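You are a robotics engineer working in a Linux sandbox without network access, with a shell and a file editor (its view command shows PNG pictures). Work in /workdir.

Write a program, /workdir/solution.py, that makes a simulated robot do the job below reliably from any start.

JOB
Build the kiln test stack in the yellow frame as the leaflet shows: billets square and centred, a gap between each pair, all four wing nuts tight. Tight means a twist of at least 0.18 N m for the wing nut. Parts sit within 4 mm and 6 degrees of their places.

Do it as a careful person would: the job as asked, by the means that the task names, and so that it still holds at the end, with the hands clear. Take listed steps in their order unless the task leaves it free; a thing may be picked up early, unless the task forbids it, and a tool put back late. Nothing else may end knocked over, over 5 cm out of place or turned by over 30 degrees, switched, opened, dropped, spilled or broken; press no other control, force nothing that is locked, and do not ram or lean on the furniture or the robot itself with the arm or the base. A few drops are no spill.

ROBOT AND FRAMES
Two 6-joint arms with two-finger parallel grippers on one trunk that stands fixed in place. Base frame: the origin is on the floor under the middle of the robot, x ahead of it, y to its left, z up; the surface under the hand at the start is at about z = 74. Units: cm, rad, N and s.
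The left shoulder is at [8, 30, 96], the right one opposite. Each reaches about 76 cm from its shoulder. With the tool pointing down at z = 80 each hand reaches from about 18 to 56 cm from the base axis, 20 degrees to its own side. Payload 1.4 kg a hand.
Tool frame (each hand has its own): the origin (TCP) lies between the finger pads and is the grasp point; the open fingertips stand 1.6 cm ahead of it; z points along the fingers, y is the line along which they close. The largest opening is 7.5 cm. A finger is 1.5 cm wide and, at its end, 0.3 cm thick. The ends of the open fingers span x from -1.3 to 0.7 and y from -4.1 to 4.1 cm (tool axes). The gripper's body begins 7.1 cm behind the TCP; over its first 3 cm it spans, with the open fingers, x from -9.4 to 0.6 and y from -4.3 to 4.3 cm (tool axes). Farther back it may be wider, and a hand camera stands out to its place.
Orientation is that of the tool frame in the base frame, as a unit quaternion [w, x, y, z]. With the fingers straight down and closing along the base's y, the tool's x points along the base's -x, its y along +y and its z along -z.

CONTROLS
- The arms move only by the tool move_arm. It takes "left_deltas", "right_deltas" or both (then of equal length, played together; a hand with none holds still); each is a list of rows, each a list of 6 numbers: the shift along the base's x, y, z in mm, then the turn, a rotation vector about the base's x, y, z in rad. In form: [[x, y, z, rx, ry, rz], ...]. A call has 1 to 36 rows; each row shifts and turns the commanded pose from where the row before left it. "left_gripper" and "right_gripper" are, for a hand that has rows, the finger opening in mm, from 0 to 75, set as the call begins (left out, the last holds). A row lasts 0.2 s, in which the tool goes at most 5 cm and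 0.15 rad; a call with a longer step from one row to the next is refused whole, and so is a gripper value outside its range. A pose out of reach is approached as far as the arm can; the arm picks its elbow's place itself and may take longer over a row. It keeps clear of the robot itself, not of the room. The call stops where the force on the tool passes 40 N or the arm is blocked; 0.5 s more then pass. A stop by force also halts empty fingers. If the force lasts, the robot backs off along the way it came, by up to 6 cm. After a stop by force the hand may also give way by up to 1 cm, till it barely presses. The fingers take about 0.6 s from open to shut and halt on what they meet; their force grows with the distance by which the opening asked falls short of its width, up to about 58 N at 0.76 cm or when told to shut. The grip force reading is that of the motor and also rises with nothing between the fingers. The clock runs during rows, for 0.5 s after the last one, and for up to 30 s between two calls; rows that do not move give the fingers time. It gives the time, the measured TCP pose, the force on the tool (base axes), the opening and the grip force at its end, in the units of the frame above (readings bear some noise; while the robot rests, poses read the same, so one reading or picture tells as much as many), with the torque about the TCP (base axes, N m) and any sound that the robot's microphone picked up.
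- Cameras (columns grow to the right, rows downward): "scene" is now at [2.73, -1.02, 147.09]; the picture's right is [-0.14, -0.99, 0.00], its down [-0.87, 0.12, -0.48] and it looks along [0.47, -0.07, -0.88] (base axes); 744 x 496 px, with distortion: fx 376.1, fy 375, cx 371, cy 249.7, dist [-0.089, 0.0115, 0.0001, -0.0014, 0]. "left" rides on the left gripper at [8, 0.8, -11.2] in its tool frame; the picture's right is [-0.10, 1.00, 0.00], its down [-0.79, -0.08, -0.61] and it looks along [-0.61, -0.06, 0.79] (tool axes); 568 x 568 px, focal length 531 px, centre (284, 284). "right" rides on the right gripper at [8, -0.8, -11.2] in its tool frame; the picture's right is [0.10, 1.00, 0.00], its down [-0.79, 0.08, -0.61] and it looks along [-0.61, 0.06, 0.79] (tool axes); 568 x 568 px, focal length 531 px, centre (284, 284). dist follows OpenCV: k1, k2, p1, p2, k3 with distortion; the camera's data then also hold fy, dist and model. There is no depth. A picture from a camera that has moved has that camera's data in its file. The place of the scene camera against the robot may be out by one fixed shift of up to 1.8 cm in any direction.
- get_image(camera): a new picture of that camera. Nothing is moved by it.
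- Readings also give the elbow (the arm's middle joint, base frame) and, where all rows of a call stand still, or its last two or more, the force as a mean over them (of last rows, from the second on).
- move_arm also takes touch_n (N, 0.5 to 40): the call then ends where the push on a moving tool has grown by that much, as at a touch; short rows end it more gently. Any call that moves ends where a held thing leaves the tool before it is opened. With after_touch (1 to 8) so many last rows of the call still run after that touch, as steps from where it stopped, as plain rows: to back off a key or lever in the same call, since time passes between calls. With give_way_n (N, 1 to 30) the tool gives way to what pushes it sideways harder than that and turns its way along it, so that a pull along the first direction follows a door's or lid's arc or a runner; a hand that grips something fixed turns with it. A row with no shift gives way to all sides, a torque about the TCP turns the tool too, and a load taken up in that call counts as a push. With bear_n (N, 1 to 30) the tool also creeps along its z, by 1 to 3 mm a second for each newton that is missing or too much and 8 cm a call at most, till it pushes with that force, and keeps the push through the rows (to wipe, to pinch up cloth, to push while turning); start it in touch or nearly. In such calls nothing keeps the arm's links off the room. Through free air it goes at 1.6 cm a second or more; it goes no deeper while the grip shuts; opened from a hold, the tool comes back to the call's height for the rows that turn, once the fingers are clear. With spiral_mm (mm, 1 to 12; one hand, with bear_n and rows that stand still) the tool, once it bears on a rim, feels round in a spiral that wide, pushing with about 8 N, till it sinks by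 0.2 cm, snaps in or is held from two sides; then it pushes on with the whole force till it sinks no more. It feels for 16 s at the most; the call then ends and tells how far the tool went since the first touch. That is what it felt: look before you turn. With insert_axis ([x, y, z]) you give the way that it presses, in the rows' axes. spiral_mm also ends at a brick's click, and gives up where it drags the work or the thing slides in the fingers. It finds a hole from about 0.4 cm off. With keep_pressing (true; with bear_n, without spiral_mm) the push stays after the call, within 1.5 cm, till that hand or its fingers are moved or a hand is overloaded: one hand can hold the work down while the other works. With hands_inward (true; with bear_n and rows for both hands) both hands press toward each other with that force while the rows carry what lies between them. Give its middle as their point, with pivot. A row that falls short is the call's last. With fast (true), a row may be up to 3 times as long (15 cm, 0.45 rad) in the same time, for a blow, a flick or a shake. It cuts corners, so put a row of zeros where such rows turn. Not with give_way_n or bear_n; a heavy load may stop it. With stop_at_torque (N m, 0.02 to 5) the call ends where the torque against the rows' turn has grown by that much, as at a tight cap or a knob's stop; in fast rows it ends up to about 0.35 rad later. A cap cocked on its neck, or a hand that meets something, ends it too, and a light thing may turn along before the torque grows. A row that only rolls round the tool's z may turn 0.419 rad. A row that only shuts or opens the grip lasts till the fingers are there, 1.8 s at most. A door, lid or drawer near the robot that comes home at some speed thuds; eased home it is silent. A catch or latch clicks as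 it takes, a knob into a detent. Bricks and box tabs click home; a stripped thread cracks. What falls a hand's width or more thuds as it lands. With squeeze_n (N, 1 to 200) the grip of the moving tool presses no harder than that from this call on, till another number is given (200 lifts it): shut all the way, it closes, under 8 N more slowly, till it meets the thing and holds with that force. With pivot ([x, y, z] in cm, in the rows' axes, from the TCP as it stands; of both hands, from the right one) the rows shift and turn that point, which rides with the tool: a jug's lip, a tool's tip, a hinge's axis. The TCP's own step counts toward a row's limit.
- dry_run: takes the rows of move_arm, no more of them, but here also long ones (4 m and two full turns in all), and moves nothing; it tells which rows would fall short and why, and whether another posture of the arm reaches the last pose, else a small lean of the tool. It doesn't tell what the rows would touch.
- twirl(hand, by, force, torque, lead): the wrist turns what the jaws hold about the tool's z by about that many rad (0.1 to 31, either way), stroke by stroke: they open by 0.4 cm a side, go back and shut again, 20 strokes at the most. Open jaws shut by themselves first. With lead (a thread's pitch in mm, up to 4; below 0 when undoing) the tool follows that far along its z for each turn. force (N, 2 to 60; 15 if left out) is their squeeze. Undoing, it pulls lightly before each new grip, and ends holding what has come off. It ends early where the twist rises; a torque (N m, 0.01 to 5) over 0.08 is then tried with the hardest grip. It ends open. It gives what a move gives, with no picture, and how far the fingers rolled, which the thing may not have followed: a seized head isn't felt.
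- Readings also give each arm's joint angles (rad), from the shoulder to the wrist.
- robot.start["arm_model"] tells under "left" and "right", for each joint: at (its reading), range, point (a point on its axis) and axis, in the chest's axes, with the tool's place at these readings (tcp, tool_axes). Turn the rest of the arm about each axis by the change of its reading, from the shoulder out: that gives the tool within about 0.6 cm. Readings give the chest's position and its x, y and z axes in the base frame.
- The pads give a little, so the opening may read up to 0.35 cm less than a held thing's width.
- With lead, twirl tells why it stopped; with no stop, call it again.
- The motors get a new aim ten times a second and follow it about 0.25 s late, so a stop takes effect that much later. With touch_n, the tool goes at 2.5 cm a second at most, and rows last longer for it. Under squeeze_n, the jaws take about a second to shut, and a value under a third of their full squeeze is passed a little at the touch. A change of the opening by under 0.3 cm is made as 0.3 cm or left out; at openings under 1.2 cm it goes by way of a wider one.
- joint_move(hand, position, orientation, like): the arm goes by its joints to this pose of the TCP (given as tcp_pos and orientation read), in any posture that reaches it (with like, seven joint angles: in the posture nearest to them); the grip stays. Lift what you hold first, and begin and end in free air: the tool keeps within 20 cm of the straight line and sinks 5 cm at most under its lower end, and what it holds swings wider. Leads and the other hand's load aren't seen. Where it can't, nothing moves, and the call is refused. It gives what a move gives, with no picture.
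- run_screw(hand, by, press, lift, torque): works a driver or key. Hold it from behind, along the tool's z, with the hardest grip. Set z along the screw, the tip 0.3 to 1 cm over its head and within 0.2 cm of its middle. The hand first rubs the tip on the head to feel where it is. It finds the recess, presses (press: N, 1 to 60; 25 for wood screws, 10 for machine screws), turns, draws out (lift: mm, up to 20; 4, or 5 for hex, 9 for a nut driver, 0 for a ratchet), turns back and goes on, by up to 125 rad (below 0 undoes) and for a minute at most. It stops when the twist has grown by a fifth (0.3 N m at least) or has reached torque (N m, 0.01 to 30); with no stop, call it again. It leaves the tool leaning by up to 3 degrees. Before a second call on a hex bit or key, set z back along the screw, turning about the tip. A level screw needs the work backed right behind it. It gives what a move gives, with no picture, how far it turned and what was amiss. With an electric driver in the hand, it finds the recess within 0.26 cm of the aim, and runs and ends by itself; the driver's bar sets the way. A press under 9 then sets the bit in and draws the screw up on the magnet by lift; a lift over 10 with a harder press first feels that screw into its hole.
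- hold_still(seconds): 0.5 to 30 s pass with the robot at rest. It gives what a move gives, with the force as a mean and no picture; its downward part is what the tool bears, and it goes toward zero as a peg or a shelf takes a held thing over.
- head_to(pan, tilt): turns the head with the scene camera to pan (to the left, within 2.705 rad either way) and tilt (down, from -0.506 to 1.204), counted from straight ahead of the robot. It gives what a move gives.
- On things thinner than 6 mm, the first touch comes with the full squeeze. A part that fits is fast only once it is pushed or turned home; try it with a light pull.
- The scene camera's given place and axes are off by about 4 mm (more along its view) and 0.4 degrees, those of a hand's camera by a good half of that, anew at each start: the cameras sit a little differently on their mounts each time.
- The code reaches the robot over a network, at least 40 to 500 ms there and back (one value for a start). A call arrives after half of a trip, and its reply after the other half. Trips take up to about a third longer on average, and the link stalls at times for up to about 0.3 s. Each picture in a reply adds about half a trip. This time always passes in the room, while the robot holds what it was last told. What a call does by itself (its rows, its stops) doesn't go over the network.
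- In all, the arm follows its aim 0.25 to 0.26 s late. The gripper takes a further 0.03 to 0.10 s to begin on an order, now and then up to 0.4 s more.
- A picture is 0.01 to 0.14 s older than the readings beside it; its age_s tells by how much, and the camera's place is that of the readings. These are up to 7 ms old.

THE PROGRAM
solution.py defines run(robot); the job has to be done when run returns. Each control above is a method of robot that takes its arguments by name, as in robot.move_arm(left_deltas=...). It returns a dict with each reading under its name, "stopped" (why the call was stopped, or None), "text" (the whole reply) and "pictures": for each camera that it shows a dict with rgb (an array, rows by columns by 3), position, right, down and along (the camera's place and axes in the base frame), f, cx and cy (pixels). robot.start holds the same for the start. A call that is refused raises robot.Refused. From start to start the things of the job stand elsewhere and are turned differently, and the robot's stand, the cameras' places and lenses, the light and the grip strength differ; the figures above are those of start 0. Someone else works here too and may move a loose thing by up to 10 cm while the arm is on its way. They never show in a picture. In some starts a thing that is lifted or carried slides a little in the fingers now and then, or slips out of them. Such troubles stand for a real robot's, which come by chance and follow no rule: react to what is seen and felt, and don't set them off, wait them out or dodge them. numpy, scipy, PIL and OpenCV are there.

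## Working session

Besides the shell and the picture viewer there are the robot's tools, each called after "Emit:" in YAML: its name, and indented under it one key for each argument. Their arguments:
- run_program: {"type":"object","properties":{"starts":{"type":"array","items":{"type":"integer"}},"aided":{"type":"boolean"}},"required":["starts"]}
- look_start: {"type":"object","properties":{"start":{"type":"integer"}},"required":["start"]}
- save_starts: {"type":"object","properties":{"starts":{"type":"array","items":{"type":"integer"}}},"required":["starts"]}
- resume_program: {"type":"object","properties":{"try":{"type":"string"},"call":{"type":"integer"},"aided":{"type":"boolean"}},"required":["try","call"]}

Start 0 reads:
time: 0.0
left_tcp_pos: [30.47, 30.21, 103.19]
left_orientation: [-0.003, 0.001, 1.0, 0.003]
left_force: [0.6, 0.5, -0.3]
left_ft_torque: [-0.01, -0.01, -0.02]
left_width: 7.5
left_finger_force: 0.1
left_joint angles: [-0.003, 0.084, 0.0, 1.531, 1.531, 1.578, -0.005]
left_elbow: [10.19, 30.01, 122.31]
right_tcp_pos: [27.99, -18.01, 103.15]
right_orientation: [-0.001, 0.0, 1.0, 0.004]
right_force: [0.2, -1.0, -0.4]
right_ft_torque: [0.04, 0.02, -0.02]
right_width: 7.5
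right_finger_force: 0.0
right_joint angles: [0.421, 0.082, 0.0, 1.534, 1.522, 1.562, 0.421]
right_elbow: [9.79, -28.3, 122.3]
chest position: [-0.01, 0.0, 96.01]
chest axes: [[1.0, -0.0002, 0.0], [0.0002, 1.0, 0.0], [0.0, 0.0, 1.0]]
head pan, tilt: [-0.138, 1.075]
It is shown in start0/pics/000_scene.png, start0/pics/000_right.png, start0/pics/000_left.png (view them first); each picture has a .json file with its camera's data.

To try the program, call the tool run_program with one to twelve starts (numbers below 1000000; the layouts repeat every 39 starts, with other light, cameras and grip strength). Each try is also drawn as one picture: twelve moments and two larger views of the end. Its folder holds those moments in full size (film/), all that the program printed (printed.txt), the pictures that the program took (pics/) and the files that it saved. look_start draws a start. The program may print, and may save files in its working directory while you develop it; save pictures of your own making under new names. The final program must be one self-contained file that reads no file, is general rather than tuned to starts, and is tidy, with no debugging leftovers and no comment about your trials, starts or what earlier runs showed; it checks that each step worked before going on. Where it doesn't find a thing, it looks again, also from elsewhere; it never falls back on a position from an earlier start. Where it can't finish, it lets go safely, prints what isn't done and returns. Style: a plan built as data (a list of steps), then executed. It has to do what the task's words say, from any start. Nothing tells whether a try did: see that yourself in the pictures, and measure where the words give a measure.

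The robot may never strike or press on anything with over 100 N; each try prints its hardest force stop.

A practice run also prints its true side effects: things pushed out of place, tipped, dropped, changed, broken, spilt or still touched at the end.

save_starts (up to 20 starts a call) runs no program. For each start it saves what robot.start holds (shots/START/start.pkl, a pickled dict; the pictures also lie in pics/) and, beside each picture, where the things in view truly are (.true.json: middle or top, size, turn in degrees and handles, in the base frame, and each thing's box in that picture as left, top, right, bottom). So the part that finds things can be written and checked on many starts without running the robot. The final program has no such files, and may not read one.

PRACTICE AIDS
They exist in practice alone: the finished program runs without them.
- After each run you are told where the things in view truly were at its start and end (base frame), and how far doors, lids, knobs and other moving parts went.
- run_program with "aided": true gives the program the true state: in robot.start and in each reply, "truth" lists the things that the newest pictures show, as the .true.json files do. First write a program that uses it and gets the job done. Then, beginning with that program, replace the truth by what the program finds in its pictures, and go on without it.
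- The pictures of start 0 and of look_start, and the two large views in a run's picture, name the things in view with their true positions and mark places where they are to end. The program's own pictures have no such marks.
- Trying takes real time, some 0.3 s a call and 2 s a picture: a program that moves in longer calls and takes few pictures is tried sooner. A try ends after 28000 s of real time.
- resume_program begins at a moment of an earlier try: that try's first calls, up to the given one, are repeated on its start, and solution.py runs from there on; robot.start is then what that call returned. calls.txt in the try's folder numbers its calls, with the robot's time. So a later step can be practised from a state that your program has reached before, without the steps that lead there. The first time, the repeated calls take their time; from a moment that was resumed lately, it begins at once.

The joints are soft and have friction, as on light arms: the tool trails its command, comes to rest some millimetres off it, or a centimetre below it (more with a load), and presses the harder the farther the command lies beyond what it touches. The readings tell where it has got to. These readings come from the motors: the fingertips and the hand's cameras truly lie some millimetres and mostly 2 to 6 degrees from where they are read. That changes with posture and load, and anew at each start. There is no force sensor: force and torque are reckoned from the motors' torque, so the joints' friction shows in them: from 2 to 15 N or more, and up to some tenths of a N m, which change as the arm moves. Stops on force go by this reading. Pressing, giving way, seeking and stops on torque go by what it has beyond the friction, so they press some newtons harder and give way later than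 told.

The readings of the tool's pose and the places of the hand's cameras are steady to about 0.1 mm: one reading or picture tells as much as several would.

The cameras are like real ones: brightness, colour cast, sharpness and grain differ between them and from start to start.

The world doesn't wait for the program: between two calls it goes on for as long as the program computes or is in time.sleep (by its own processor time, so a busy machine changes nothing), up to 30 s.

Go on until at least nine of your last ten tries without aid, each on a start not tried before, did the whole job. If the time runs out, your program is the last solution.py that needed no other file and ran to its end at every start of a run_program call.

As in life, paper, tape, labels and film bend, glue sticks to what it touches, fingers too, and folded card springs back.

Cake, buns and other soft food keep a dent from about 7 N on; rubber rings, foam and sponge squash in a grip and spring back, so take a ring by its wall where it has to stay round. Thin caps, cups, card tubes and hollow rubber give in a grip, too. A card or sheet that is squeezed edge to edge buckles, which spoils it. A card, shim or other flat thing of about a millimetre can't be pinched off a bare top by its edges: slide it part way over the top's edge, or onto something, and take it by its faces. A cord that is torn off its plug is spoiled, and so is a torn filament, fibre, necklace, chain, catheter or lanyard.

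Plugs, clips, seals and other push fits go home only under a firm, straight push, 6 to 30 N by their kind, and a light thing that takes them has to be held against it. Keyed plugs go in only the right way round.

```bash
cd /workdir; ls -laR . | head -50; cat start0/pics/*.json; nproc; free -g; python3 -c "import cv2, scipy, numpy; print(cv2.__version__, scipy.__version__, numpy.__version__)"; pip list 2>/dev/null
```

```text
.:
total 16
drwxr-xr-x  4 agent agent 4096 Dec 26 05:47 .
drwxr-xr-x 22 root  root  4096 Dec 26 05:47 ..
drwxr-xr-x  2 agent agent 4096 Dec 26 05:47 pics
drwxr-xr-x  3 agent agent 4096 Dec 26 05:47 start0

./pics:
total 8
drwxr-xr-x 2 agent agent 4096 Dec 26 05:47 .
drwxr-xr-x 4 agent agent 4096 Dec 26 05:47 ..

./start0:
total 12
drwxr-xr-x 3 agent agent 4096 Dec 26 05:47 .
drwxr-xr-x 4 agent agent 4096 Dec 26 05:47 ..
drwxr-xr-x 2 agent agent 4096 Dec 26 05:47 pics

./start0/pics:
total 1364
drwxr-xr-x 2 agent agent   4096 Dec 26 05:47 .
drwxr-xr-x 3 agent agent   4096 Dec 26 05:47 ..
-rw-r--r-- 1 agent agent    194 Jan  1  1970 000_left.json
-rw-r--r-- 1 agent agent 442772 Jan  1  1970 000_left.png
-rw-r--r-- 1 agent agent    195 Jan  1  1970 000_right.json
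-rw-r--r-- 1 agent agent 376931 Jan  1  1970 000_right.png
-rw-r--r-- 1 agent agent    274 Jan  1  1970 000_scene.json
-rw-r--r-- 1 agent agent 545137 Jan  1  1970 000_scene.png
{"position": [22.6, 30.83, 114.39], "right": [0.0999, 0.995, 0.005], "down": [0.7891, -0.0823, 0.6088], "along": [0.6061, -0.0568, -0.7934], "f": 530.9, "cx": 284.0, "cy": 284.0, "age_s": 0.029}{"position": [20.07, -18.88, 114.41], "right": [-0.096, 0.9953, 0.0083], "down": [0.787, 0.0708, 0.6129], "along": [0.6094, 0.0653, -0.7901], "f": 530.9, "cx": 284.0, "cy": 284.0, "age_s": 0.034}{"position": [2.73, -1.02, 147.09], "right": [-0.1383, -0.9904, 0.0], "down": [-0.8709, 0.1216, -0.4762], "along": [0.4716, -0.0659, -0.8794], "f": 376.1, "cx": 371.0, "cy": 249.7, "fy": 375.0, "dist": [-0.089, 0.0115, 0.0001, -0.0014, 0], "model": "radial", "age_s": 0.044}2
               total        used        free      shared  buff/cache   available
Mem:               3           0           3           0           0           3
Swap:              0           0           0
4.12.0 1.16.1 2.3.5
```

View /workdir/start0/pics/000_scene.png

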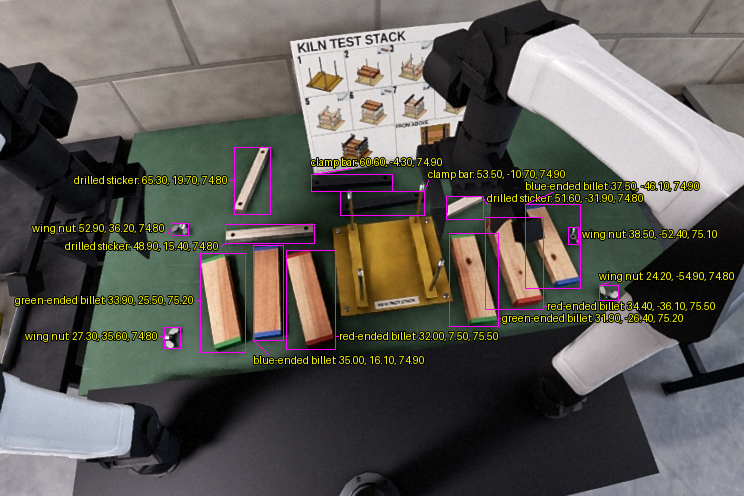

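View /workdir/start0/pics/000_right.png

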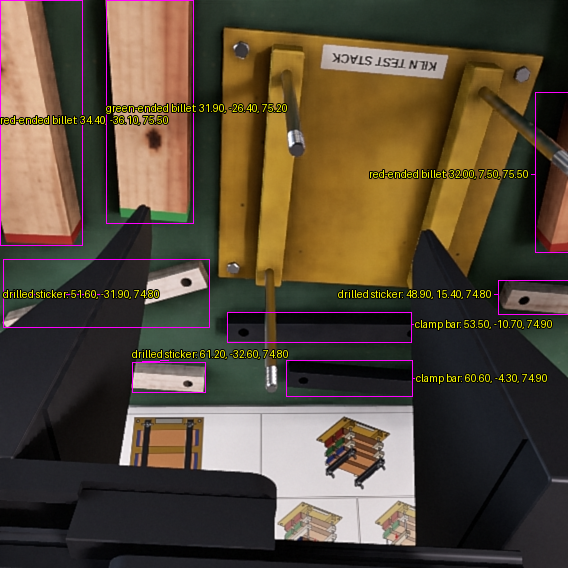

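View /workdir/start0/pics/000_left.png

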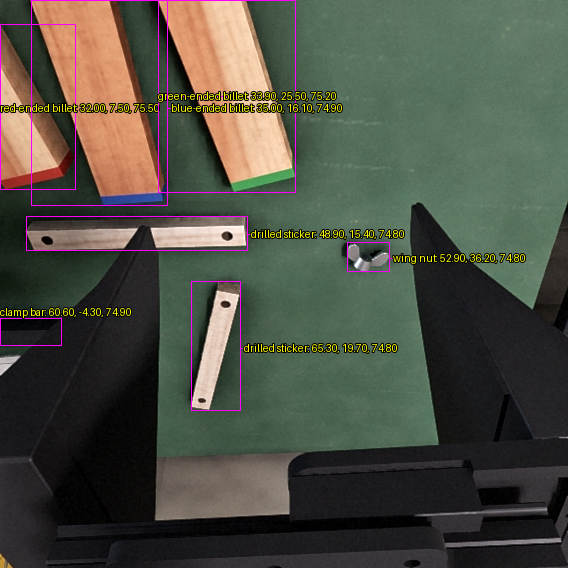

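Emit:
save_starts:
  starts: [0,1,2,3,4,5,6,7,8,9,10,11,12,13,14,15,16,17,18,19]

```text
shots/0: start.pkl, pics/000_scene.true.json, pics/000_right.true.json, pics/000_left.true.json
shots/1: start.pkl, pics/000_scene.true.json, pics/000_right.true.json, pics/000_left.true.json
shots/2: start.pkl, pics/000_scene.true.json, pics/000_right.true.json, pics/000_left.true.json
shots/3: start.pkl, pics/000_scene.true.json, pics/000_right.true.json, pics/000_left.true.json
shots/4: start.pkl, pics/000_scene.true.json, pics/000_right.true.json, pics/000_left.true.json
shots/5: start.pkl, pics/000_scene.true.json, pics/000_right.true.json, pics/000_left.true.json
shots/6: start.pkl, pics/000_scene.true.json, pics/000_right.true.json, pics/000_left.true.json
shots/7: start.pkl, pics/000_scene.true.json, pics/000_right.true.json, pics/000_left.true.json
shots/8: start.pkl, pics/000_scene.true.json, pics/000_right.true.json, pics/000_left.true.json
shots/9: start.pkl, pics/000_scene.true.json, pics/000_right.true.json, pics/000_left.true.json
shots/10: start.pkl, pics/000_scene.true.json, pics/000_right.true.json, pics/000_left.true.json
shots/11: start.pkl, pics/000_scene.true.json, pics/000_right.true.json, pics/000_left.true.json
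shots/12: start.pkl, pics/000_scene.true.json, pics/000_right.true.json, pics/000_left.true.json
shots/13: start.pkl, pics/000_scene.true.json, pics/000_right.true.json, pics/000_left.true.json
shots/14: start.pkl, pics/000_scene.true.json, pics/000_right.true.json, pics/000_left.true.json
shots/15: start.pkl, pics/000_scene.true.json, pics/000_right.true.json, pics/000_left.true.json
shots/16: start.pkl, pics/000_scene.true.json, pics/000_right.true.json, pics/000_left.true.json
shots/17: start.pkl, pics/000_scene.true.json, pics/000_right.true.json, pics/000_left.true.json
shots/18: start.pkl, pics/000_scene.true.json, pics/000_right.true.json, pics/000_left.true.json
shots/19: start.pkl, pics/000_scene.true.json, pics/000_right.true.json, pics/000_left.true.json
```

Emit:
look_start:
  start: 1

```text
time: 0.0
left_tcp_pos: [30.61, 29.82, 103.16]
left_orientation: [0.001, 0.004, 1.0, -0.002]
left_force: [0.3, -0.1, -0.1]
left_ft_torque: [-0.02, 0.02, 0.03]
left_width: 7.5
left_finger_force: 0.1
left_joint angles: [0.005, 0.084, 0.0, 1.531, 1.525, 1.567, -0.003]
left_elbow: [10.19, 30.0, 122.31]
right_tcp_pos: [30.03, -25.61, 103.15]
right_orientation: [0.002, 0.001, 1.0, 0.003]
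right_force: [0.3, 0.2, 0.5]
right_ft_torque: [-0.01, 0.02, -0.05]
right_width: 7.5
right_finger_force: 0.1
right_joint angles: [0.15, 0.072, 0.0, 1.545, 1.52, 1.566, 0.152]
right_elbow: [9.79, -29.41, 122.31]
chest position: [-0.0, 0.01, 96.02]
chest axes: [[1.0, -0.0002, 0.0], [0.0002, 1.0, 0.0], [0.0, 0.0, 1.0]]
head pan, tilt: [-0.243, 1.112]
pictures: runs/002_start1/pics/000_scene.png, runs/002_start1/pics/000_right.png, runs/002_start1/pics/000_left.png
```

```bash
cd /workdir; ls -R shots/0 runs; python3 -c "
import json
for c in ['scene','right','left']:
    d=json.load(open(f'shots/0/pics/000_{c}.true.json'))
    print(c,type(d))
    for x in (d if isinstance(d,list) else d.items()): print(x)
"; python3 -c "
import pickle
d=pickle.load(open('shots/0/start.pkl','rb'))
for k,v in d.items():
    if k!='pictures': print(k,v)
print(d['pictures']['scene'].keys())
"
```

```text
runs:
002_start1

runs/002_start1:
pics

runs/002_start1/pics:
000_left.json
000_left.png
000_right.json
000_right.png
000_scene.json
000_scene.png

shots/0:
pics
start.pkl

shots/0/pics:
000_left.json
000_left.png
000_left.true.json
000_right.json
000_right.png
000_right.true.json
000_scene.json
000_scene.png
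000_scene.true.json
scene <class 'dict'>
('time_s', 0.0)
('things', [{'name': 'red-ended billet', 'centre': [32.0, 7.5, 75.5], 'size': [20.0, 5.2, 3.0], 'yaw': 10.0, 'tilt': 0, 'foot_top_z': [74.0, 77.0], 'box': [286, 250, 335, 349]}, {'name': 'red-ended billet', 'centre': [34.4, -36.1, 75.5], 'size': [20.0, 5.2, 3.0], 'yaw': 1.0, 'tilt': 0, 'foot_top_z': [74.0, 77.0], 'box': [485, 217, 543, 309]}, {'name': 'drilled sticker', 'centre': [48.9, 15.4, 74.8], 'size': [2.2, 19.6, 1.6], 'yaw': -2.0, 'tilt': 0, 'foot_top_z': [74.0, 75.6], 'box': [225, 224, 314, 243]}, {'name': 'drilled sticker', 'centre': [51.6, -31.9, 74.8], 'size': [2.2, 19.6, 1.6], 'yaw': -158.0, 'tilt': 0, 'foot_top_z': [74.0, 75.6], 'box': [446, 196, 483, 219]}, {'name': 'green-ended billet', 'centre': [31.9, -26.4, 75.2], 'size': [20.0, 5.2, 2.4], 'yaw': -2.0, 'tilt': 0, 'foot_top_z': [74.0, 76.4], 'box': [449, 233, 498, 326]}, {'name': 'green-ended billet', 'centre': [33.9, 25.5, 75.2], 'size': [20.0, 5.2, 2.4], 'yaw': 12.0, 'tilt': 0, 'foot_top_z': [74.0, 76.4], 'box': [200, 253, 245, 352]}, {'name': 'drilled sticker', 'centre': [65.3, 19.7, 74.8], 'size': [2.2, 19.6, 1.6], 'yaw': -108.0, 'tilt': 0, 'foot_top_z': [74.0, 75.6], 'box': [234, 147, 270, 214]}, {'name': 'drilled sticker', 'centre': [61.2, -32.6, 74.8], 'size': [2.2, 19.6, 1.6], 'yaw': -2.0, 'tilt': 0, 'foot_top_z': [74.0, 75.6]}, {'name': 'blue-ended billet', 'centre': [35.0, 16.1, 74.9], 'size': [20.0, 5.2, 1.8], 'yaw': 0.0, 'tilt': 0, 'foot_top_z': [74.0, 75.8], 'box': [253, 245, 283, 340]}, {'name': 'blue-ended billet', 'centre': [37.5, -46.1, 74.9], 'size': [20.0, 5.2, 1.8], 'yaw': 3.0, 'tilt': 0, 'foot_top_z': [74.0, 75.8], 'box': [525, 204, 580, 288]}, {'name': 'clamp bar', 'centre': [53.5, -10.7, 74.9], 'size': [2.2, 19.6, 1.8], 'yaw':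 3.0, 'tilt': 0, 'foot_top_z': [74.0, 75.8], 'box': [340, 191, 424, 215]}, {'name': 'clamp bar', 'centre': [60.6, -4.3, 74.9], 'size': [2.2, 19.6, 1.8], 'yaw': -3.0, 'tilt': 0, 'foot_top_z': [74.0, 75.8], 'box': [311, 174, 392, 191]}, {'name': 'wing nut', 'centre': [27.3, 35.6, 74.8], 'size': [4.0, 1.7, 2.2], 'yaw': -12.0, 'tilt': 90, 'foot_top_z': [74.0, 75.7], 'box': [164, 327, 180, 348]}, {'name': 'wing nut', 'centre': [52.9, 36.2, 74.8], 'size': [4.0, 1.7, 2.2], 'yaw': -112.0, 'tilt': 90, 'foot_top_z': [74.0, 75.7], 'box': [171, 223, 188, 235]}, {'name': 'wing nut', 'centre': [24.2, -54.9, 74.8], 'size': [4.0, 1.7, 2.2], 'yaw': 59.0, 'tilt': 90, 'foot_top_z': [74.0, 75.7], 'box': [599, 285, 618, 300]}, {'name': 'wing nut', 'centre': [38.5, -52.4, 75.1], 'size': [4.0, 1.7, 2.2], 'yaw': -8.0, 'tilt': 0, 'foot_top_z': [74.0, 76.2], 'box': [568, 227, 578, 244]}])
right <class 'dict'>
('time_s', 0.0)
('things', [{'name': 'red-ended billet', 'centre': [32.0, 7.5, 75.5], 'size': [20.0, 5.2, 3.0], 'yaw': 10.0, 'tilt': 0, 'foot_top_z': [74.0, 77.0], 'box': [535, 92, 568, 252]}, {'name': 'red-ended billet', 'centre': [34.4, -36.1, 75.5], 'size': [20.0, 5.2, 3.0], 'yaw': 1.0, 'tilt': 0, 'foot_top_z': [74.0, 77.0], 'box': [0, 0, 82, 245]}, {'name': 'drilled sticker', 'centre': [48.9, 15.4, 74.8], 'size': [2.2, 19.6, 1.6], 'yaw': -2.0, 'tilt': 0, 'foot_top_z': [74.0, 75.6], 'box': [498, 280, 568, 314]}, {'name': 'drilled sticker', 'centre': [51.6, -31.9, 74.8], 'size': [2.2, 19.6, 1.6], 'yaw': -158.0, 'tilt': 0, 'foot_top_z': [74.0, 75.6], 'box': [3, 259, 209, 327]}, {'name': 'green-ended billet', 'centre': [31.9, -26.4, 75.2], 'size': [20.0, 5.2, 2.4], 'yaw': -2.0, 'tilt': 0, 'foot_top_z': [74.0, 76.4], 'box': [106, 0, 193, 223]}, {'name': 'green-ended billet', 'centre': [33.9,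 25.5, 75.2], 'size': [20.0, 5.2, 2.4], 'yaw': 12.0, 'tilt': 0, 'foot_top_z': [74.0, 76.4]}, {'name': 'drilled sticker', 'centre': [65.3, 19.7, 74.8], 'size': [2.2, 19.6, 1.6], 'yaw': -108.0, 'tilt': 0, 'foot_top_z': [74.0, 75.6]}, {'name': 'drilled sticker', 'centre': [61.2, -32.6, 74.8], 'size': [2.2, 19.6, 1.6], 'yaw': -2.0, 'tilt': 0, 'foot_top_z': [74.0, 75.6], 'box': [132, 362, 205, 392]}, {'name': 'blue-ended billet', 'centre': [35.0, 16.1, 74.9], 'size': [20.0, 5.2, 1.8], 'yaw': 0.0, 'tilt': 0, 'foot_top_z': [74.0, 75.8]}, {'name': 'blue-ended billet', 'centre': [37.5, -46.1, 74.9], 'size': [20.0, 5.2, 1.8], 'yaw': 3.0, 'tilt': 0, 'foot_top_z': [74.0, 75.8]}, {'name': 'clamp bar', 'centre': [53.5, -10.7, 74.9], 'size': [2.2, 19.6, 1.8], 'yaw': 3.0, 'tilt': 0, 'foot_top_z': [74.0, 75.8], 'box': [227, 312, 411, 342]}, {'name': 'clamp bar', 'centre': [60.6, -4.3, 74.9], 'size': [2.2, 19.6, 1.8], 'yaw': -3.0, 'tilt': 0, 'foot_top_z': [74.0, 75.8], 'box': [286, 360, 412, 396]}, {'name': 'wing nut', 'centre': [27.3, 35.6, 74.8], 'size': [4.0, 1.7, 2.2], 'yaw': -12.0, 'tilt': 90, 'foot_top_z': [74.0, 75.7]}, {'name': 'wing nut', 'centre': [52.9, 36.2, 74.8], 'size': [4.0, 1.7, 2.2], 'yaw': -112.0, 'tilt': 90, 'foot_top_z': [74.0, 75.7]}, {'name': 'wing nut', 'centre': [24.2, -54.9, 74.8], 'size': [4.0, 1.7, 2.2], 'yaw': 59.0, 'tilt': 90, 'foot_top_z': [74.0, 75.7]}, {'name': 'wing nut', 'centre': [38.5, -52.4, 75.1], 'size': [4.0, 1.7, 2.2], 'yaw': -8.0, 'tilt': 0, 'foot_top_z': [74.0, 76.2]}])
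left <class 'dict'>
('time_s', 0.0)
('things', [{'name': 'red-ended billet', 'centre': [32.0, 7.5, 75.5], 'size': [20.0, 5.2, 3.0], 'yaw': 10.0, 'tilt': 0, 'foot_top_z': [74.0, 77.0], 'box': [0, 24, 75, 189]}, {'name': 'red-ended billet', 'centre': [34.4, -36.1, 75.5], 'size': [20.0, 5.2, 3.0], 'yaw': 1.0, 'tilt': 0, 'foot_top_z': [74.0, 77.0]}, {'name': 'drilled sticker', 'centre': [48.9, 15.4, 74.8], 'size': [2.2, 19.6, 1.6], 'yaw': -2.0, 'tilt': 0, 'foot_top_z': [74.0, 75.6], 'box': [26, 216, 247, 250]}, {'name': 'drilled sticker', 'centre': [51.6, -31.9, 74.8], 'size': [2.2, 19.6, 1.6], 'yaw': -158.0, 'tilt': 0, 'foot_top_z': [74.0, 75.6]}, {'name': 'green-ended billet', 'centre': [31.9, -26.4, 75.2], 'size': [20.0, 5.2, 2.4], 'yaw': -2.0, 'tilt': 0, 'foot_top_z': [74.0, 76.4]}, {'name': 'green-ended billet', 'centre': [33.9, 25.5, 75.2], 'size': [20.0, 5.2, 2.4], 'yaw': 12.0, 'tilt': 0, 'foot_top_z': [74.0, 76.4], 'box': [158, 0, 295, 192]}, {'name': 'drilled sticker', 'centre': [65.3, 19.7, 74.8], 'size': [2.2, 19.6, 1.6], 'yaw': -108.0, 'tilt': 0, 'foot_top_z': [74.0, 75.6], 'box': [191, 281, 240, 410]}, {'name': 'drilled sticker', 'centre': [61.2, -32.6, 74.8], 'size': [2.2, 19.6, 1.6], 'yaw': -2.0, 'tilt': 0, 'foot_top_z': [74.0, 75.6]}, {'name': 'blue-ended billet', 'centre': [35.0, 16.1, 74.9], 'size': [20.0, 5.2, 1.8], 'yaw': 0.0, 'tilt': 0, 'foot_top_z': [74.0, 75.8], 'box': [31, 0, 167, 205]}, {'name': 'blue-ended billet', 'centre': [37.5, -46.1, 74.9], 'size': [20.0, 5.2, 1.8], 'yaw': 3.0, 'tilt': 0, 'foot_top_z': [74.0, 75.8]}, {'name': 'clamp bar', 'centre': [53.5, -10.7, 74.9], 'size': [2.2, 19.6, 1.8], 'yaw': 3.0, 'tilt': 0, 'foot_top_z': [74.0, 75.8]}, {'name': 'clamp bar', 'centre': [60.6, -4.3, 74.9], 'size': [2.2, 19.6, 1.8], 'yaw': -3.0, 'tilt': 0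, 'foot_top_z': [74.0, 75.8], 'box': [0, 318, 61, 345]}, {'name': 'wing nut', 'centre': [27.3, 35.6, 74.8], 'size': [4.0, 1.7, 2.2], 'yaw': -12.0, 'tilt': 90, 'foot_top_z': [74.0, 75.7]}, {'name': 'wing nut', 'centre': [52.9, 36.2, 74.8], 'size': [4.0, 1.7, 2.2], 'yaw': -112.0, 'tilt': 90, 'foot_top_z': [74.0, 75.7], 'box': [347, 242, 389, 271]}, {'name': 'wing nut', 'centre': [24.2, -54.9, 74.8], 'size': [4.0, 1.7, 2.2], 'yaw': 59.0, 'tilt': 90, 'foot_top_z': [74.0, 75.7]}, {'name': 'wing nut', 'centre': [38.5, -52.4, 75.1], 'size': [4.0, 1.7, 2.2], 'yaw': -8.0, 'tilt': 0, 'foot_top_z': [74.0, 76.2]}])
stopped None
text time: 0.0
left_tcp_pos: [30.47, 30.21, 103.19]
left_orientation: [-0.003, 0.001, 1.0, 0.003]
left_force: [0.6, 0.5, -0.3]
left_ft_torque: [-0.01, -0.01, -0.02]
left_width: 7.5
left_finger_force: 0.1
left_joint angles: [-0.003, 0.084, 0.0, 1.531, 1.531, 1.578, -0.005]
left_elbow: [10.19, 30.01, 122.31]
right_tcp_pos: [27.99, -18.01, 103.15]
right_orientation: [-0.001, 0.0, 1.0, 0.004]
right_force: [0.2, -1.0, -0.4]
right_ft_torque: [0.04, 0.02, -0.02]
right_width: 7.5
right_finger_force: 0.0
right_joint angles: [0.421, 0.082, 0.0, 1.534, 1.522, 1.562, 0.421]
right_elbow: [9.79, -28.3, 122.3]
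chest position: [-0.01, 0.0, 96.01]
chest axes: [[1.0, -0.0002, 0.0], [0.0002, 1.0, 0.0], [0.0, 0.0, 1.0]]
head pan, tilt: [-0.138, 1.075]
time 0.0
left_tcp_pos [30.47, 30.21, 103.19]
left_orientation [-0.003, 0.001, 1.0, 0.003]
left_force [0.6, 0.5, -0.3]
left_ft_torque [-0.01, -0.01, -0.02]
left_width 7.5
left_finger_force 0.1
left_joint angles [-0.003, 0.084, 0.0, 1.531, 1.531, 1.578, -0.005]
left_elbow [10.19, 30.01, 122.31]
right_tcp_pos [27.99, -18.01, 103.15]
right_orientation [-0.001, 0.0, 1.0, 0.004]
right_force [0.2, -1.0, -0.4]
right_ft_torque [0.04, 0.02, -0.02]
right_width 7.5
right_finger_force 0.0
right_joint angles [0.421, 0.082, 0.0, 1.534, 1.522, 1.562, 0.421]
right_elbow [9.79, -28.3, 122.3]
chest position [-0.01, 0.0, 96.01]
chest axes [[1.0, -0.0002, 0.0], [0.0002, 1.0, 0.0], [0.0, 0.0, 1.0]]
head pan, tilt [-0.138, 1.075]
arm_model {'left': {'at': [-0.00419, 0.08465, 0.0, 1.53153, 1.53048, 1.5769, -0.00541], 'range': [[-2.58309, 3.01942], [-1.53589, 2.05949], [0.0, 0.0], [0.03491, 3.05433], [-1.53589, 1.53589], [0.03491, 3.10669], [-2.05949, 2.05949]], 'point': [[6.0, 30.0, -4.09], [8.0, 30.01, 0.0], [8.0, 30.01, 0.0], [10.23, 30.02, 26.31], [34.98, 30.12, 31.19], [38.89, 30.14, 23.77], [34.92, 30.15, 20.26]], 'axis': [[0.0, 0.0, -1.0], [-0.0043, 1.0, 0.0], [0.0, 0.0, 0.0], [-0.0043, 1.0, 0.0], [-0.0043, 1.0, 0.0], [1.0, 0.0043, -0.005], [0.005, -0.0061, 1.0]], 'slides': [False, False, False, False, False, False, False], 'tcp': [30.46, 30.23, 7.18], 'tool_axes': [[-1.0, 0.0011, 0.005], [0.0011, 1.0, 0.0061], [-0.005, 0.0061, -1.0]]}, 'right': {'at': [0.42115, 0.08203, 0.0, 1.53484, 1.52175, 1.56224, 0.42115], 'range': [[-2.58309, 3.01942], [-1.53589, 2.05949], [0.0, 0.0], [0.03491, 3.05433], [-1.53589, 1.53589], [0.03491, 3.10669], [-2.05949, 2.05949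]], 'point': [[6.0, -30.0, -4.09], [7.82, -29.18, 0.0], [7.82, -29.18, 0.0], [9.8, -28.3, 26.31], [32.39, -18.18, 31.18], [36.01, -16.56, 23.79], [32.41, -18.14, 20.25]], 'axis': [[0.0, 0.0, 1.0], [-0.4087, 0.9126, 0.0], [0.0, 0.0, 0.0], [-0.4087, 0.9126, 0.0], [-0.4087, 0.9126, 0.0], [-0.9126, -0.4087, -0.0029], [-0.0009, 0.009, -1.0]], 'slides': [False, False, False, False, False, False, False], 'tcp': [27.99, -18.02, 7.15], 'tool_axes': [[-1.0, 0.0, 0.0009], [0.0, 1.0, 0.009], [-0.0009, 0.009, -1.0]]}}
dict_keys(['position', 'right', 'down', 'along', 'f', 'cx', 'cy', 'fy', 'dist', 'model', 'age_s', 'rgb'])
```

View /workdir/runs/002_start1/pics/000_scene.png

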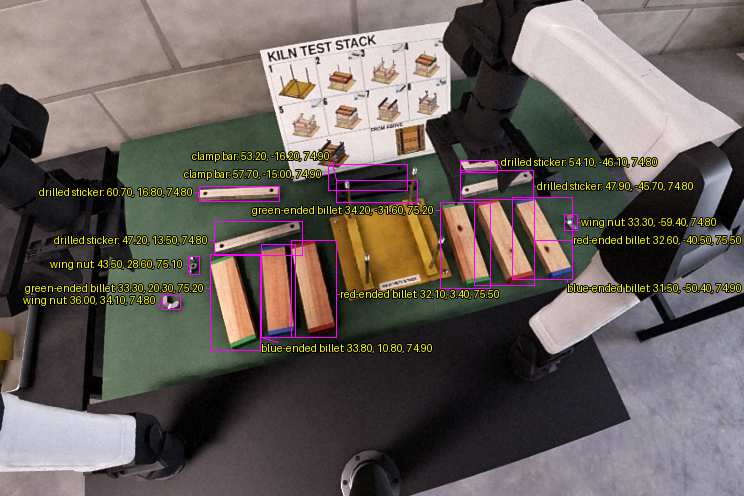

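Emit:
save_starts:
  starts: [20,21,22,23,24,25,26,27,28,29,30,31,32,33,34,35,36,37,38]

```text
shots/20: start.pkl, pics/000_scene.true.json, pics/000_right.true.json, pics/000_left.true.json
shots/21: start.pkl, pics/000_scene.true.json, pics/000_right.true.json, pics/000_left.true.json
shots/22: start.pkl, pics/000_scene.true.json, pics/000_right.true.json, pics/000_left.true.json
shots/23: start.pkl, pics/000_scene.true.json, pics/000_right.true.json, pics/000_left.true.json
shots/24: start.pkl, pics/000_scene.true.json, pics/000_right.true.json, pics/000_left.true.json
shots/25: start.pkl, pics/000_scene.true.json, pics/000_right.true.json, pics/000_left.true.json
shots/26: start.pkl, pics/000_scene.true.json, pics/000_right.true.json, pics/000_left.true.json
shots/27: start.pkl, pics/000_scene.true.json, pics/000_right.true.json, pics/000_left.true.json
shots/28: start.pkl, pics/000_scene.true.json, pics/000_right.true.json, pics/000_left.true.json
shots/29: start.pkl, pics/000_scene.true.json, pics/000_right.true.json, pics/000_left.true.json
shots/30: start.pkl, pics/000_scene.true.json, pics/000_right.true.json, pics/000_left.true.json
shots/31: start.pkl, pics/000_scene.true.json, pics/000_right.true.json, pics/000_left.true.json
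shots/32: start.pkl, pics/000_scene.true.json, pics/000_right.true.json, pics/000_left.true.json
shots/33: start.pkl, pics/000_scene.true.json, pics/000_right.true.json, pics/000_left.true.json
shots/34: start.pkl, pics/000_scene.true.json, pics/000_right.true.json, pics/000_left.true.json
shots/35: start.pkl, pics/000_scene.true.json, pics/000_right.true.json, pics/000_left.true.json
shots/36: start.pkl, pics/000_scene.true.json, pics/000_right.true.json, pics/000_left.true.json
shots/37: start.pkl, pics/000_scene.true.json, pics/000_right.true.json, pics/000_left.true.json
shots/38: start.pkl, pics/000_scene.true.json, pics/000_right.true.json, pics/000_left.true.json
```

```bash
cd /workdir; mkdir -p dev; cat > dev/mont.py <<'E'
import cv2,numpy as np,pickle
ims=[]
for s in range(2,14):
    d=pickle.load(open(f'shots/{s}/start.pkl','rb'))
    im=d['pictures']['scene']['rgb'][:400,80:700,::-1].copy()
    cv2.putText(im,str(s),(5,25),0,1,(0,255,255),2)
    ims.append(im)
cv2.imwrite('dev/m.png',np.vstack([np.hstack(ims[i*3:i*3+3]) for i in range(4)]))
E
python3 dev/mont.py
```

```text
(no output)
```

View /workdir/dev/m.png

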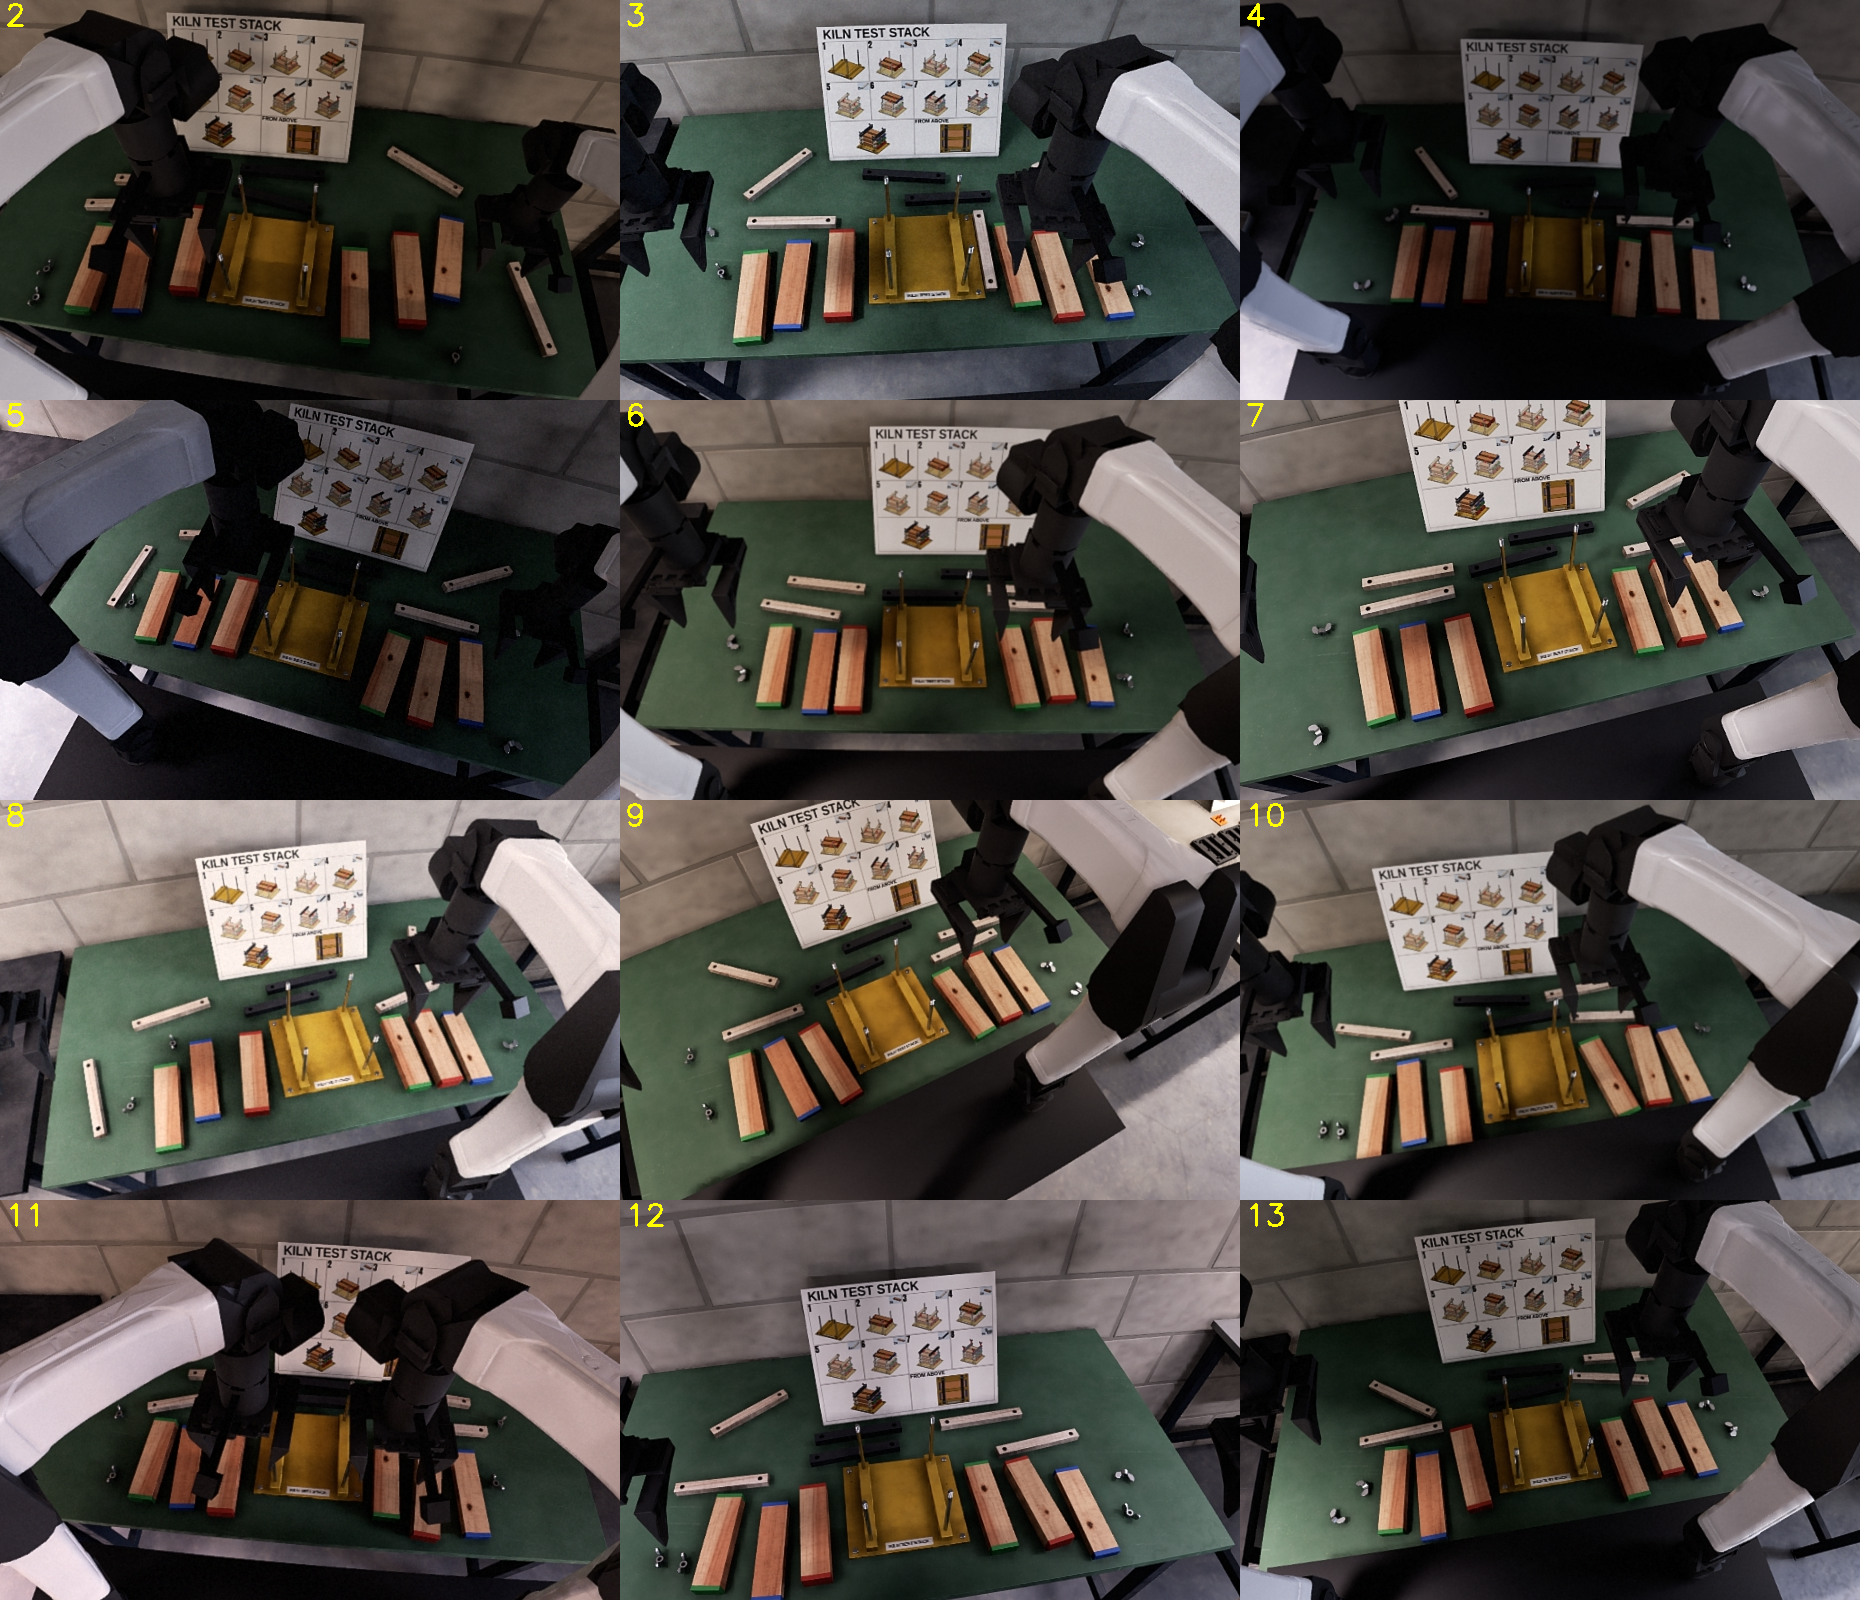

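```bash
cd /workdir; cat > dev/stats.py <<'E'
import json,numpy as np,pickle,collections
A=collections.defaultdict(list)
for s in range(39):
    T=json.load(open(f'shots/{s}/pics/000_scene.true.json'))['things']
    d=pickle.load(open(f'shots/{s}/start.pkl','rb'))
    for i,t in enumerate(T):
        A[(i,t['name'],tuple(t['size']))].append(t['centre']+[t['yaw'],t['tilt']])
    nuts=[(t['centre'][0],t['centre'][1],t['yaw'],t['tilt']) for t in T if 'nut' in t['name']]
    print(s,len(T),d['head pan, tilt'],d['left_tcp_pos'][:2],d['right_tcp_pos'],T[0]['foot_top_z'][0],[n[3] for n in nuts], d['pictures']['scene']['f'],d['pictures']['left']['f'])
for k,v in A.items():
    v=np.array(v);print(k,len(v),v.min(0),v.max(0))
E
python3 dev/stats.py
```

```text
0 16 [-0.138, 1.075] [30.47, 30.21] [27.99, -18.01, 103.15] 74.0 [90, 90, 90, 0] 376.1 530.9
1 15 [-0.243, 1.112] [30.61, 29.82] [30.03, -25.61, 103.15] 74.0 [90, 0, 90] 358.3 530.9
2 16 [0.133, 1.042] [27.64, 18.79] [39.77, -30.07, 88.42] 74.0 [0, 0, 0, 0] 406.2 530.9
3 16 [-0.054, 1.0] [30.69, 29.97] [28.04, -18.05, 103.18] 74.0 [90, 0, 90, 90] 415.9 530.9
4 15 [0.038, 1.143] [30.56, 30.01] [27.97, -18.3, 103.12] 74.0 [90, 90, 90, 0] 334.2 530.9
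5 16 [0.295, 1.11] [27.89, 18.54] [39.78, -29.97, 88.46] 74.0 [0, 0, 90, 90] 361.3 530.9
6 16 [0.007, 1.07] [30.74, 30.05] [28.88, -16.48, 103.2] 74.0 [90, 90, 0, 90] 365.7 530.9
7 15 [-0.25, 1.127] [30.57, 30.0] [25.85, -29.57, 103.07] 74.0 [90, 90, 90] 403.1 530.9
8 15 [-0.213, 1.038] [30.6, 30.08] [29.76, -32.59, 103.13] 74.0 [0, 0, 90] 353.6 530.9
9 16 [-0.456, 1.201] [30.57, 29.98] [28.8, -30.93, 103.08] 74.0 [0, 0, 90, 90] 336.1 530.9
10 15 [-0.159, 1.086] [30.57, 29.8] [29.27, -15.83, 103.03] 74.0 [0, 0, 90] 340.7 530.9
11 16 [0.091, 1.07] [25.66, 9.23] [25.28, -10.59, 103.15] 74.0 [0, 0, 0, 0] 370.9 530.9
12 16 [-0.148, 0.911] [30.65, 30.02] [22.96, -48.65, 103.39] 74.0 [0, 0, 90, 0] 424.3 530.9
13 16 [-0.162, 1.108] [30.43, 30.02] [30.77, -24.59, 103.15] 74.0 [90, 90, 90, 90] 346.1 530.9
14 16 [-0.305, 0.948] [30.64, 29.81] [31.74, -23.46, 103.09] 74.0 [90, 0, 90, 0] 367.4 530.9
15 16 [-0.223, 1.044] [30.63, 29.97] [32.44, -23.27, 103.03] 74.0 [90, 0, 90, 90] 423.2 530.9
16 16 [-0.264, 1.086] [30.63, 30.02] [29.7, -34.18, 103.16] 74.0 [0, 90, 90, 90] 359.0 530.9
17 16 [-0.227, 1.08] [30.31, 30.24] [28.72, -40.28, 103.17] 74.0 [90, 0, 0, 90] 385.5 530.9
18 16 [0.01, 1.1] [26.18, 46.15] [25.71, -9.4, 102.99] 74.0 [90, 0, 0, 0] 370.8 530.9
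19 16 [-0.143, 1.093] [30.64, 30.05] [29.53, -26.18, 103.16] 74.0 [0, 0, 90, 90] 345.3 530.9
20 16 [-0.176, 1.042] [30.56, 29.83] [27.84, -18.17, 103.15] 74.0 [0, 0, 90, 0] 404.1 530.9
21 16 [0.232, 1.108] [28.04, 18.13] [39.66, -29.73, 88.48] 74.0 [90, 0, 0, 90] 369.7 530.9
22 16 [-0.145, 1.133] [30.71, 29.99] [26.36, -29.23, 103.08] 74.0 [0, 90, 0, 90] 405.6 530.9
23 15 [-0.25, 1.033] [30.7, 29.8] [30.2, -25.47, 103.17] 74.0 [0, 0, 0] 339.9 530.9
24 16 [-0.131, 1.073] [30.56, 30.0] [29.2, -15.94, 103.08] 74.0 [0, 0, 0, 90] 409.6 530.9
25 16 [-0.319, 1.11] [30.35, 30.02] [28.57, -26.81, 103.12] 74.0 [0, 0, 90, 90] 390.2 530.9
26 16 [-0.108, 1.033] [30.57, 30.0] [27.74, -18.69, 103.16] 74.0 [90, 90, 90, 90] 389.8 530.9
27 16 [-0.129, 1.1] [30.61, 29.87] [29.49, -15.4, 103.1] 74.0 [90, 90, 90, 0] 399.5 530.9
28 16 [-0.056, 1.129] [30.64, 29.99] [24.89, -11.37, 103.14] 74.0 [0, 0, 0, 0] 393.2 530.9
29 16 [-0.195, 1.105] [30.65, 29.79] [31.78, -23.04, 103.02] 74.0 [0, 90, 90, 90] 421.4 530.9
30 16 [-0.129, 1.138] [30.67, 29.98] [27.52, -19.01, 103.16] 74.0 [0, 0, 0, 90] 387.0 530.9
31 16 [-0.182, 1.037] [30.64, 29.8] [30.52, -35.11, 103.14] 74.0 [90, 0, 0, 0] 351.7 530.9
32 16 [-0.243, 1.066] [30.62, 29.81] [32.25, -30.22, 103.14] 74.0 [90, 0, 0, 0] 414.6 530.9
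33 16 [0.019, 1.134] [30.67, 30.22] [27.73, -18.41, 103.15] 74.0 [0, 0, 0, 90] 353.1 530.9
34 16 [-0.106, 1.072] [30.52, 29.75] [27.9, -18.17, 103.14] 74.0 [90, 0, 0, 90] 376.1 530.9
35 16 [0.117, 1.105] [24.47, 11.94] [24.62, -11.93, 103.13] 74.0 [0, 0, 90, 90] 401.7 530.9
36 16 [-0.119, 1.108] [30.9, 29.8] [28.35, -27.41, 103.15] 74.0 [0, 0, 0, 90] 382.6 530.9
37 16 [-0.099, 1.04] [30.62, 29.98] [27.98, -18.17, 103.19] 74.0 [90, 0, 90, 90] 371.1 530.9
38 16 [0.194, 1.087] [29.21, 15.91] [39.78, -30.07, 88.45] 74.0 [90, 90, 0, 90] 421.0 530.9
(0, 'red-ended billet', (20.0, 5.2, 3.0)) 39 [25.  -2.7 75.5 -6.   0. ] [51.2 28.4 75.5 10.   0. ]
(1, 'red-ended billet', (20.0, 5.2, 3.0)) 39 [  26.3  -45.9   75.5 -178.     0. ] [ 44.4 -17.   75.5 179.    0. ]
(2, 'drilled sticker', (2.2, 19.6, 1.6)) 39 [  38.2    3.8   74.8 -178.     0. ] [ 68.5  57.3  74.8 175.    0. ]
(3, 'drilled sticker', (2.2, 19.6, 1.6)) 39 [  39.8  -57.4   74.8 -158.     0. ] [ 69.7 -13.4  74.8 173.    0. ]
(4, 'green-ended billet', (20.0, 5.2, 2.4)) 39 [  25.2  -38.3   75.2 -167.     0. ] [ 50.6  -6.7  75.2 179.    0. ]
(5, 'green-ended billet', (20.0, 5.2, 2.4)) 39 [25.2 14.4 75.2 -8.   0. ] [44.1 46.  75.2 12.   0. ]
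(6, 'drilled sticker', (2.2, 19.6, 1.6)) 39 [  45.6   11.8   74.8 -176.     0. ] [ 77.7  48.8  74.8 178.    0. ]
(7, 'drilled sticker', (2.2, 19.6, 1.6)) 38 [  36.2  -66.4   74.8 -178.     0. ] [ 75.8 -16.8  74.8 173.    0. ]
(8, 'blue-ended billet', (20.0, 5.2, 1.8)) 39 [ 26.2 -39.6  74.9  -8.    0. ] [45.  37.2 74.9  8.   0. ]
(9, 'blue-ended billet', (20.0, 5.2, 1.8)) 38 [ 26.8 -55.3  74.9 -12.    0. ] [ 48.7 -25.   74.9   7.    0. ]
(10, 'clamp bar', (2.2, 19.6, 1.8)) 39 [  46.4  -18.5   74.9 -174.     0. ] [ 66.5  12.1  74.9 166.    0. ]
(11, 'clamp bar', (2.2, 19.6, 1.8)) 38 [  52.1  -27.1   74.9 -179.     0. ] [ 77.9  25.1  74.9 179.    0. ]
(12, 'wing nut', (4.0, 1.7, 2.2)) 39 [  22.2   25.2   74.8 -163.     0. ] [ 56.4  55.6  75.1 175.   90. ]
(13, 'wing nut', (4.0, 1.7, 2.2)) 39 [  21.5  -50.6   74.8 -156.     0. ] [ 54.4  55.9  75.1 104.   90. ]
(14, 'wing nut', (4.0, 1.7, 2.2)) 39 [  23.7  -66.1   74.8 -179.     0. ] [ 50.5 -26.2  75.1 134.   90. ]
(15, 'wing nut', (4.0, 1.7, 2.2)) 33 [  28.3  -67.1   74.8 -167.     0. ] [ 55.2 -33.4  75.1 170.   90. ]
(7, 'blue-ended billet', (20.0, 5.2, 1.8)) 1 [29.  22.2 74.9  0.   0. ] [29.  22.2 74.9  0.   0. ]
(9, 'clamp bar', (2.2, 19.6, 1.8)) 1 [  48.   -15.7   74.9 -178.     0. ] [  48.   -15.7   74.9 -178.     0. ]
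(11, 'wing nut', (4.0, 1.7, 2.2)) 1 [ 23.3  39.8  74.8 103.   90. ] [ 23.3  39.8  74.8 103.   90. ]
```

```bash
cd /workdir; cat > solution.py <<'E'
import numpy as np, time, os, sys
from scipy.spatial.transform import Rotation as Ro
def R_of(q): return Ro.from_quat([q[1],q[2],q[3],q[0]]).as_matrix()
DOWN=np.diag([-1.,1,-1])
def go(robot,r,h,p,R,**k):
    p0=np.array(r[h+'_tcp_pos']);R0=R_of(r[h+'_orientation'])
    d=(np.array(p)-p0)*10; w=Ro.from_matrix(R@R0.T).as_rotvec()
    n=int(max(np.linalg.norm(d)/30,np.linalg.norm(w)/.12))+1
    r=robot.move_arm(**{h+'_deltas':[list(map(float,np.r_[d,w]/n))]*n},**k)
    print(r['text']); print(r['pictures'].keys())
    return r
def run(robot):
    print(os.getcwd(),dir(robot),sys.version)
    r=robot.start
    r=go(robot,r,'left',[30,40,103],DOWN)
    r=go(robot,r,'right',[45,-14,103],Ro.from_rotvec([0,-.6,0]).as_matrix()@DOWN)
    x=robot.get_image(camera='right'); print(x.keys()); print(x['text'])
    r=go(robot,r,'right',[55,-12,107],Ro.from_rotvec([0,-.8,0]).as_matrix()@DOWN)
    x=robot.get_image(camera='right')
    r=go(robot,r,'right',[55,-2,107],Ro.from_rotvec([0,-.8,0]).as_matrix()@DOWN)
    x=robot.get_image(camera='right')
    r=go(robot,r,'right',[55,-2,99],Ro.from_rotvec([0,-.7,0]).as_matrix()@DOWN)
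    x=robot.get_image(camera='right')
    r=go(robot,r,'right',[55,-12,99],Ro.from_rotvec([0,-.7,0]).as_matrix()@DOWN)
    x=robot.get_image(camera='right')
    r=go(robot,r,'right',[30,-40,105],DOWN)
    x=robot.get_image(camera='scene')
E
```

```text
(no output)
```

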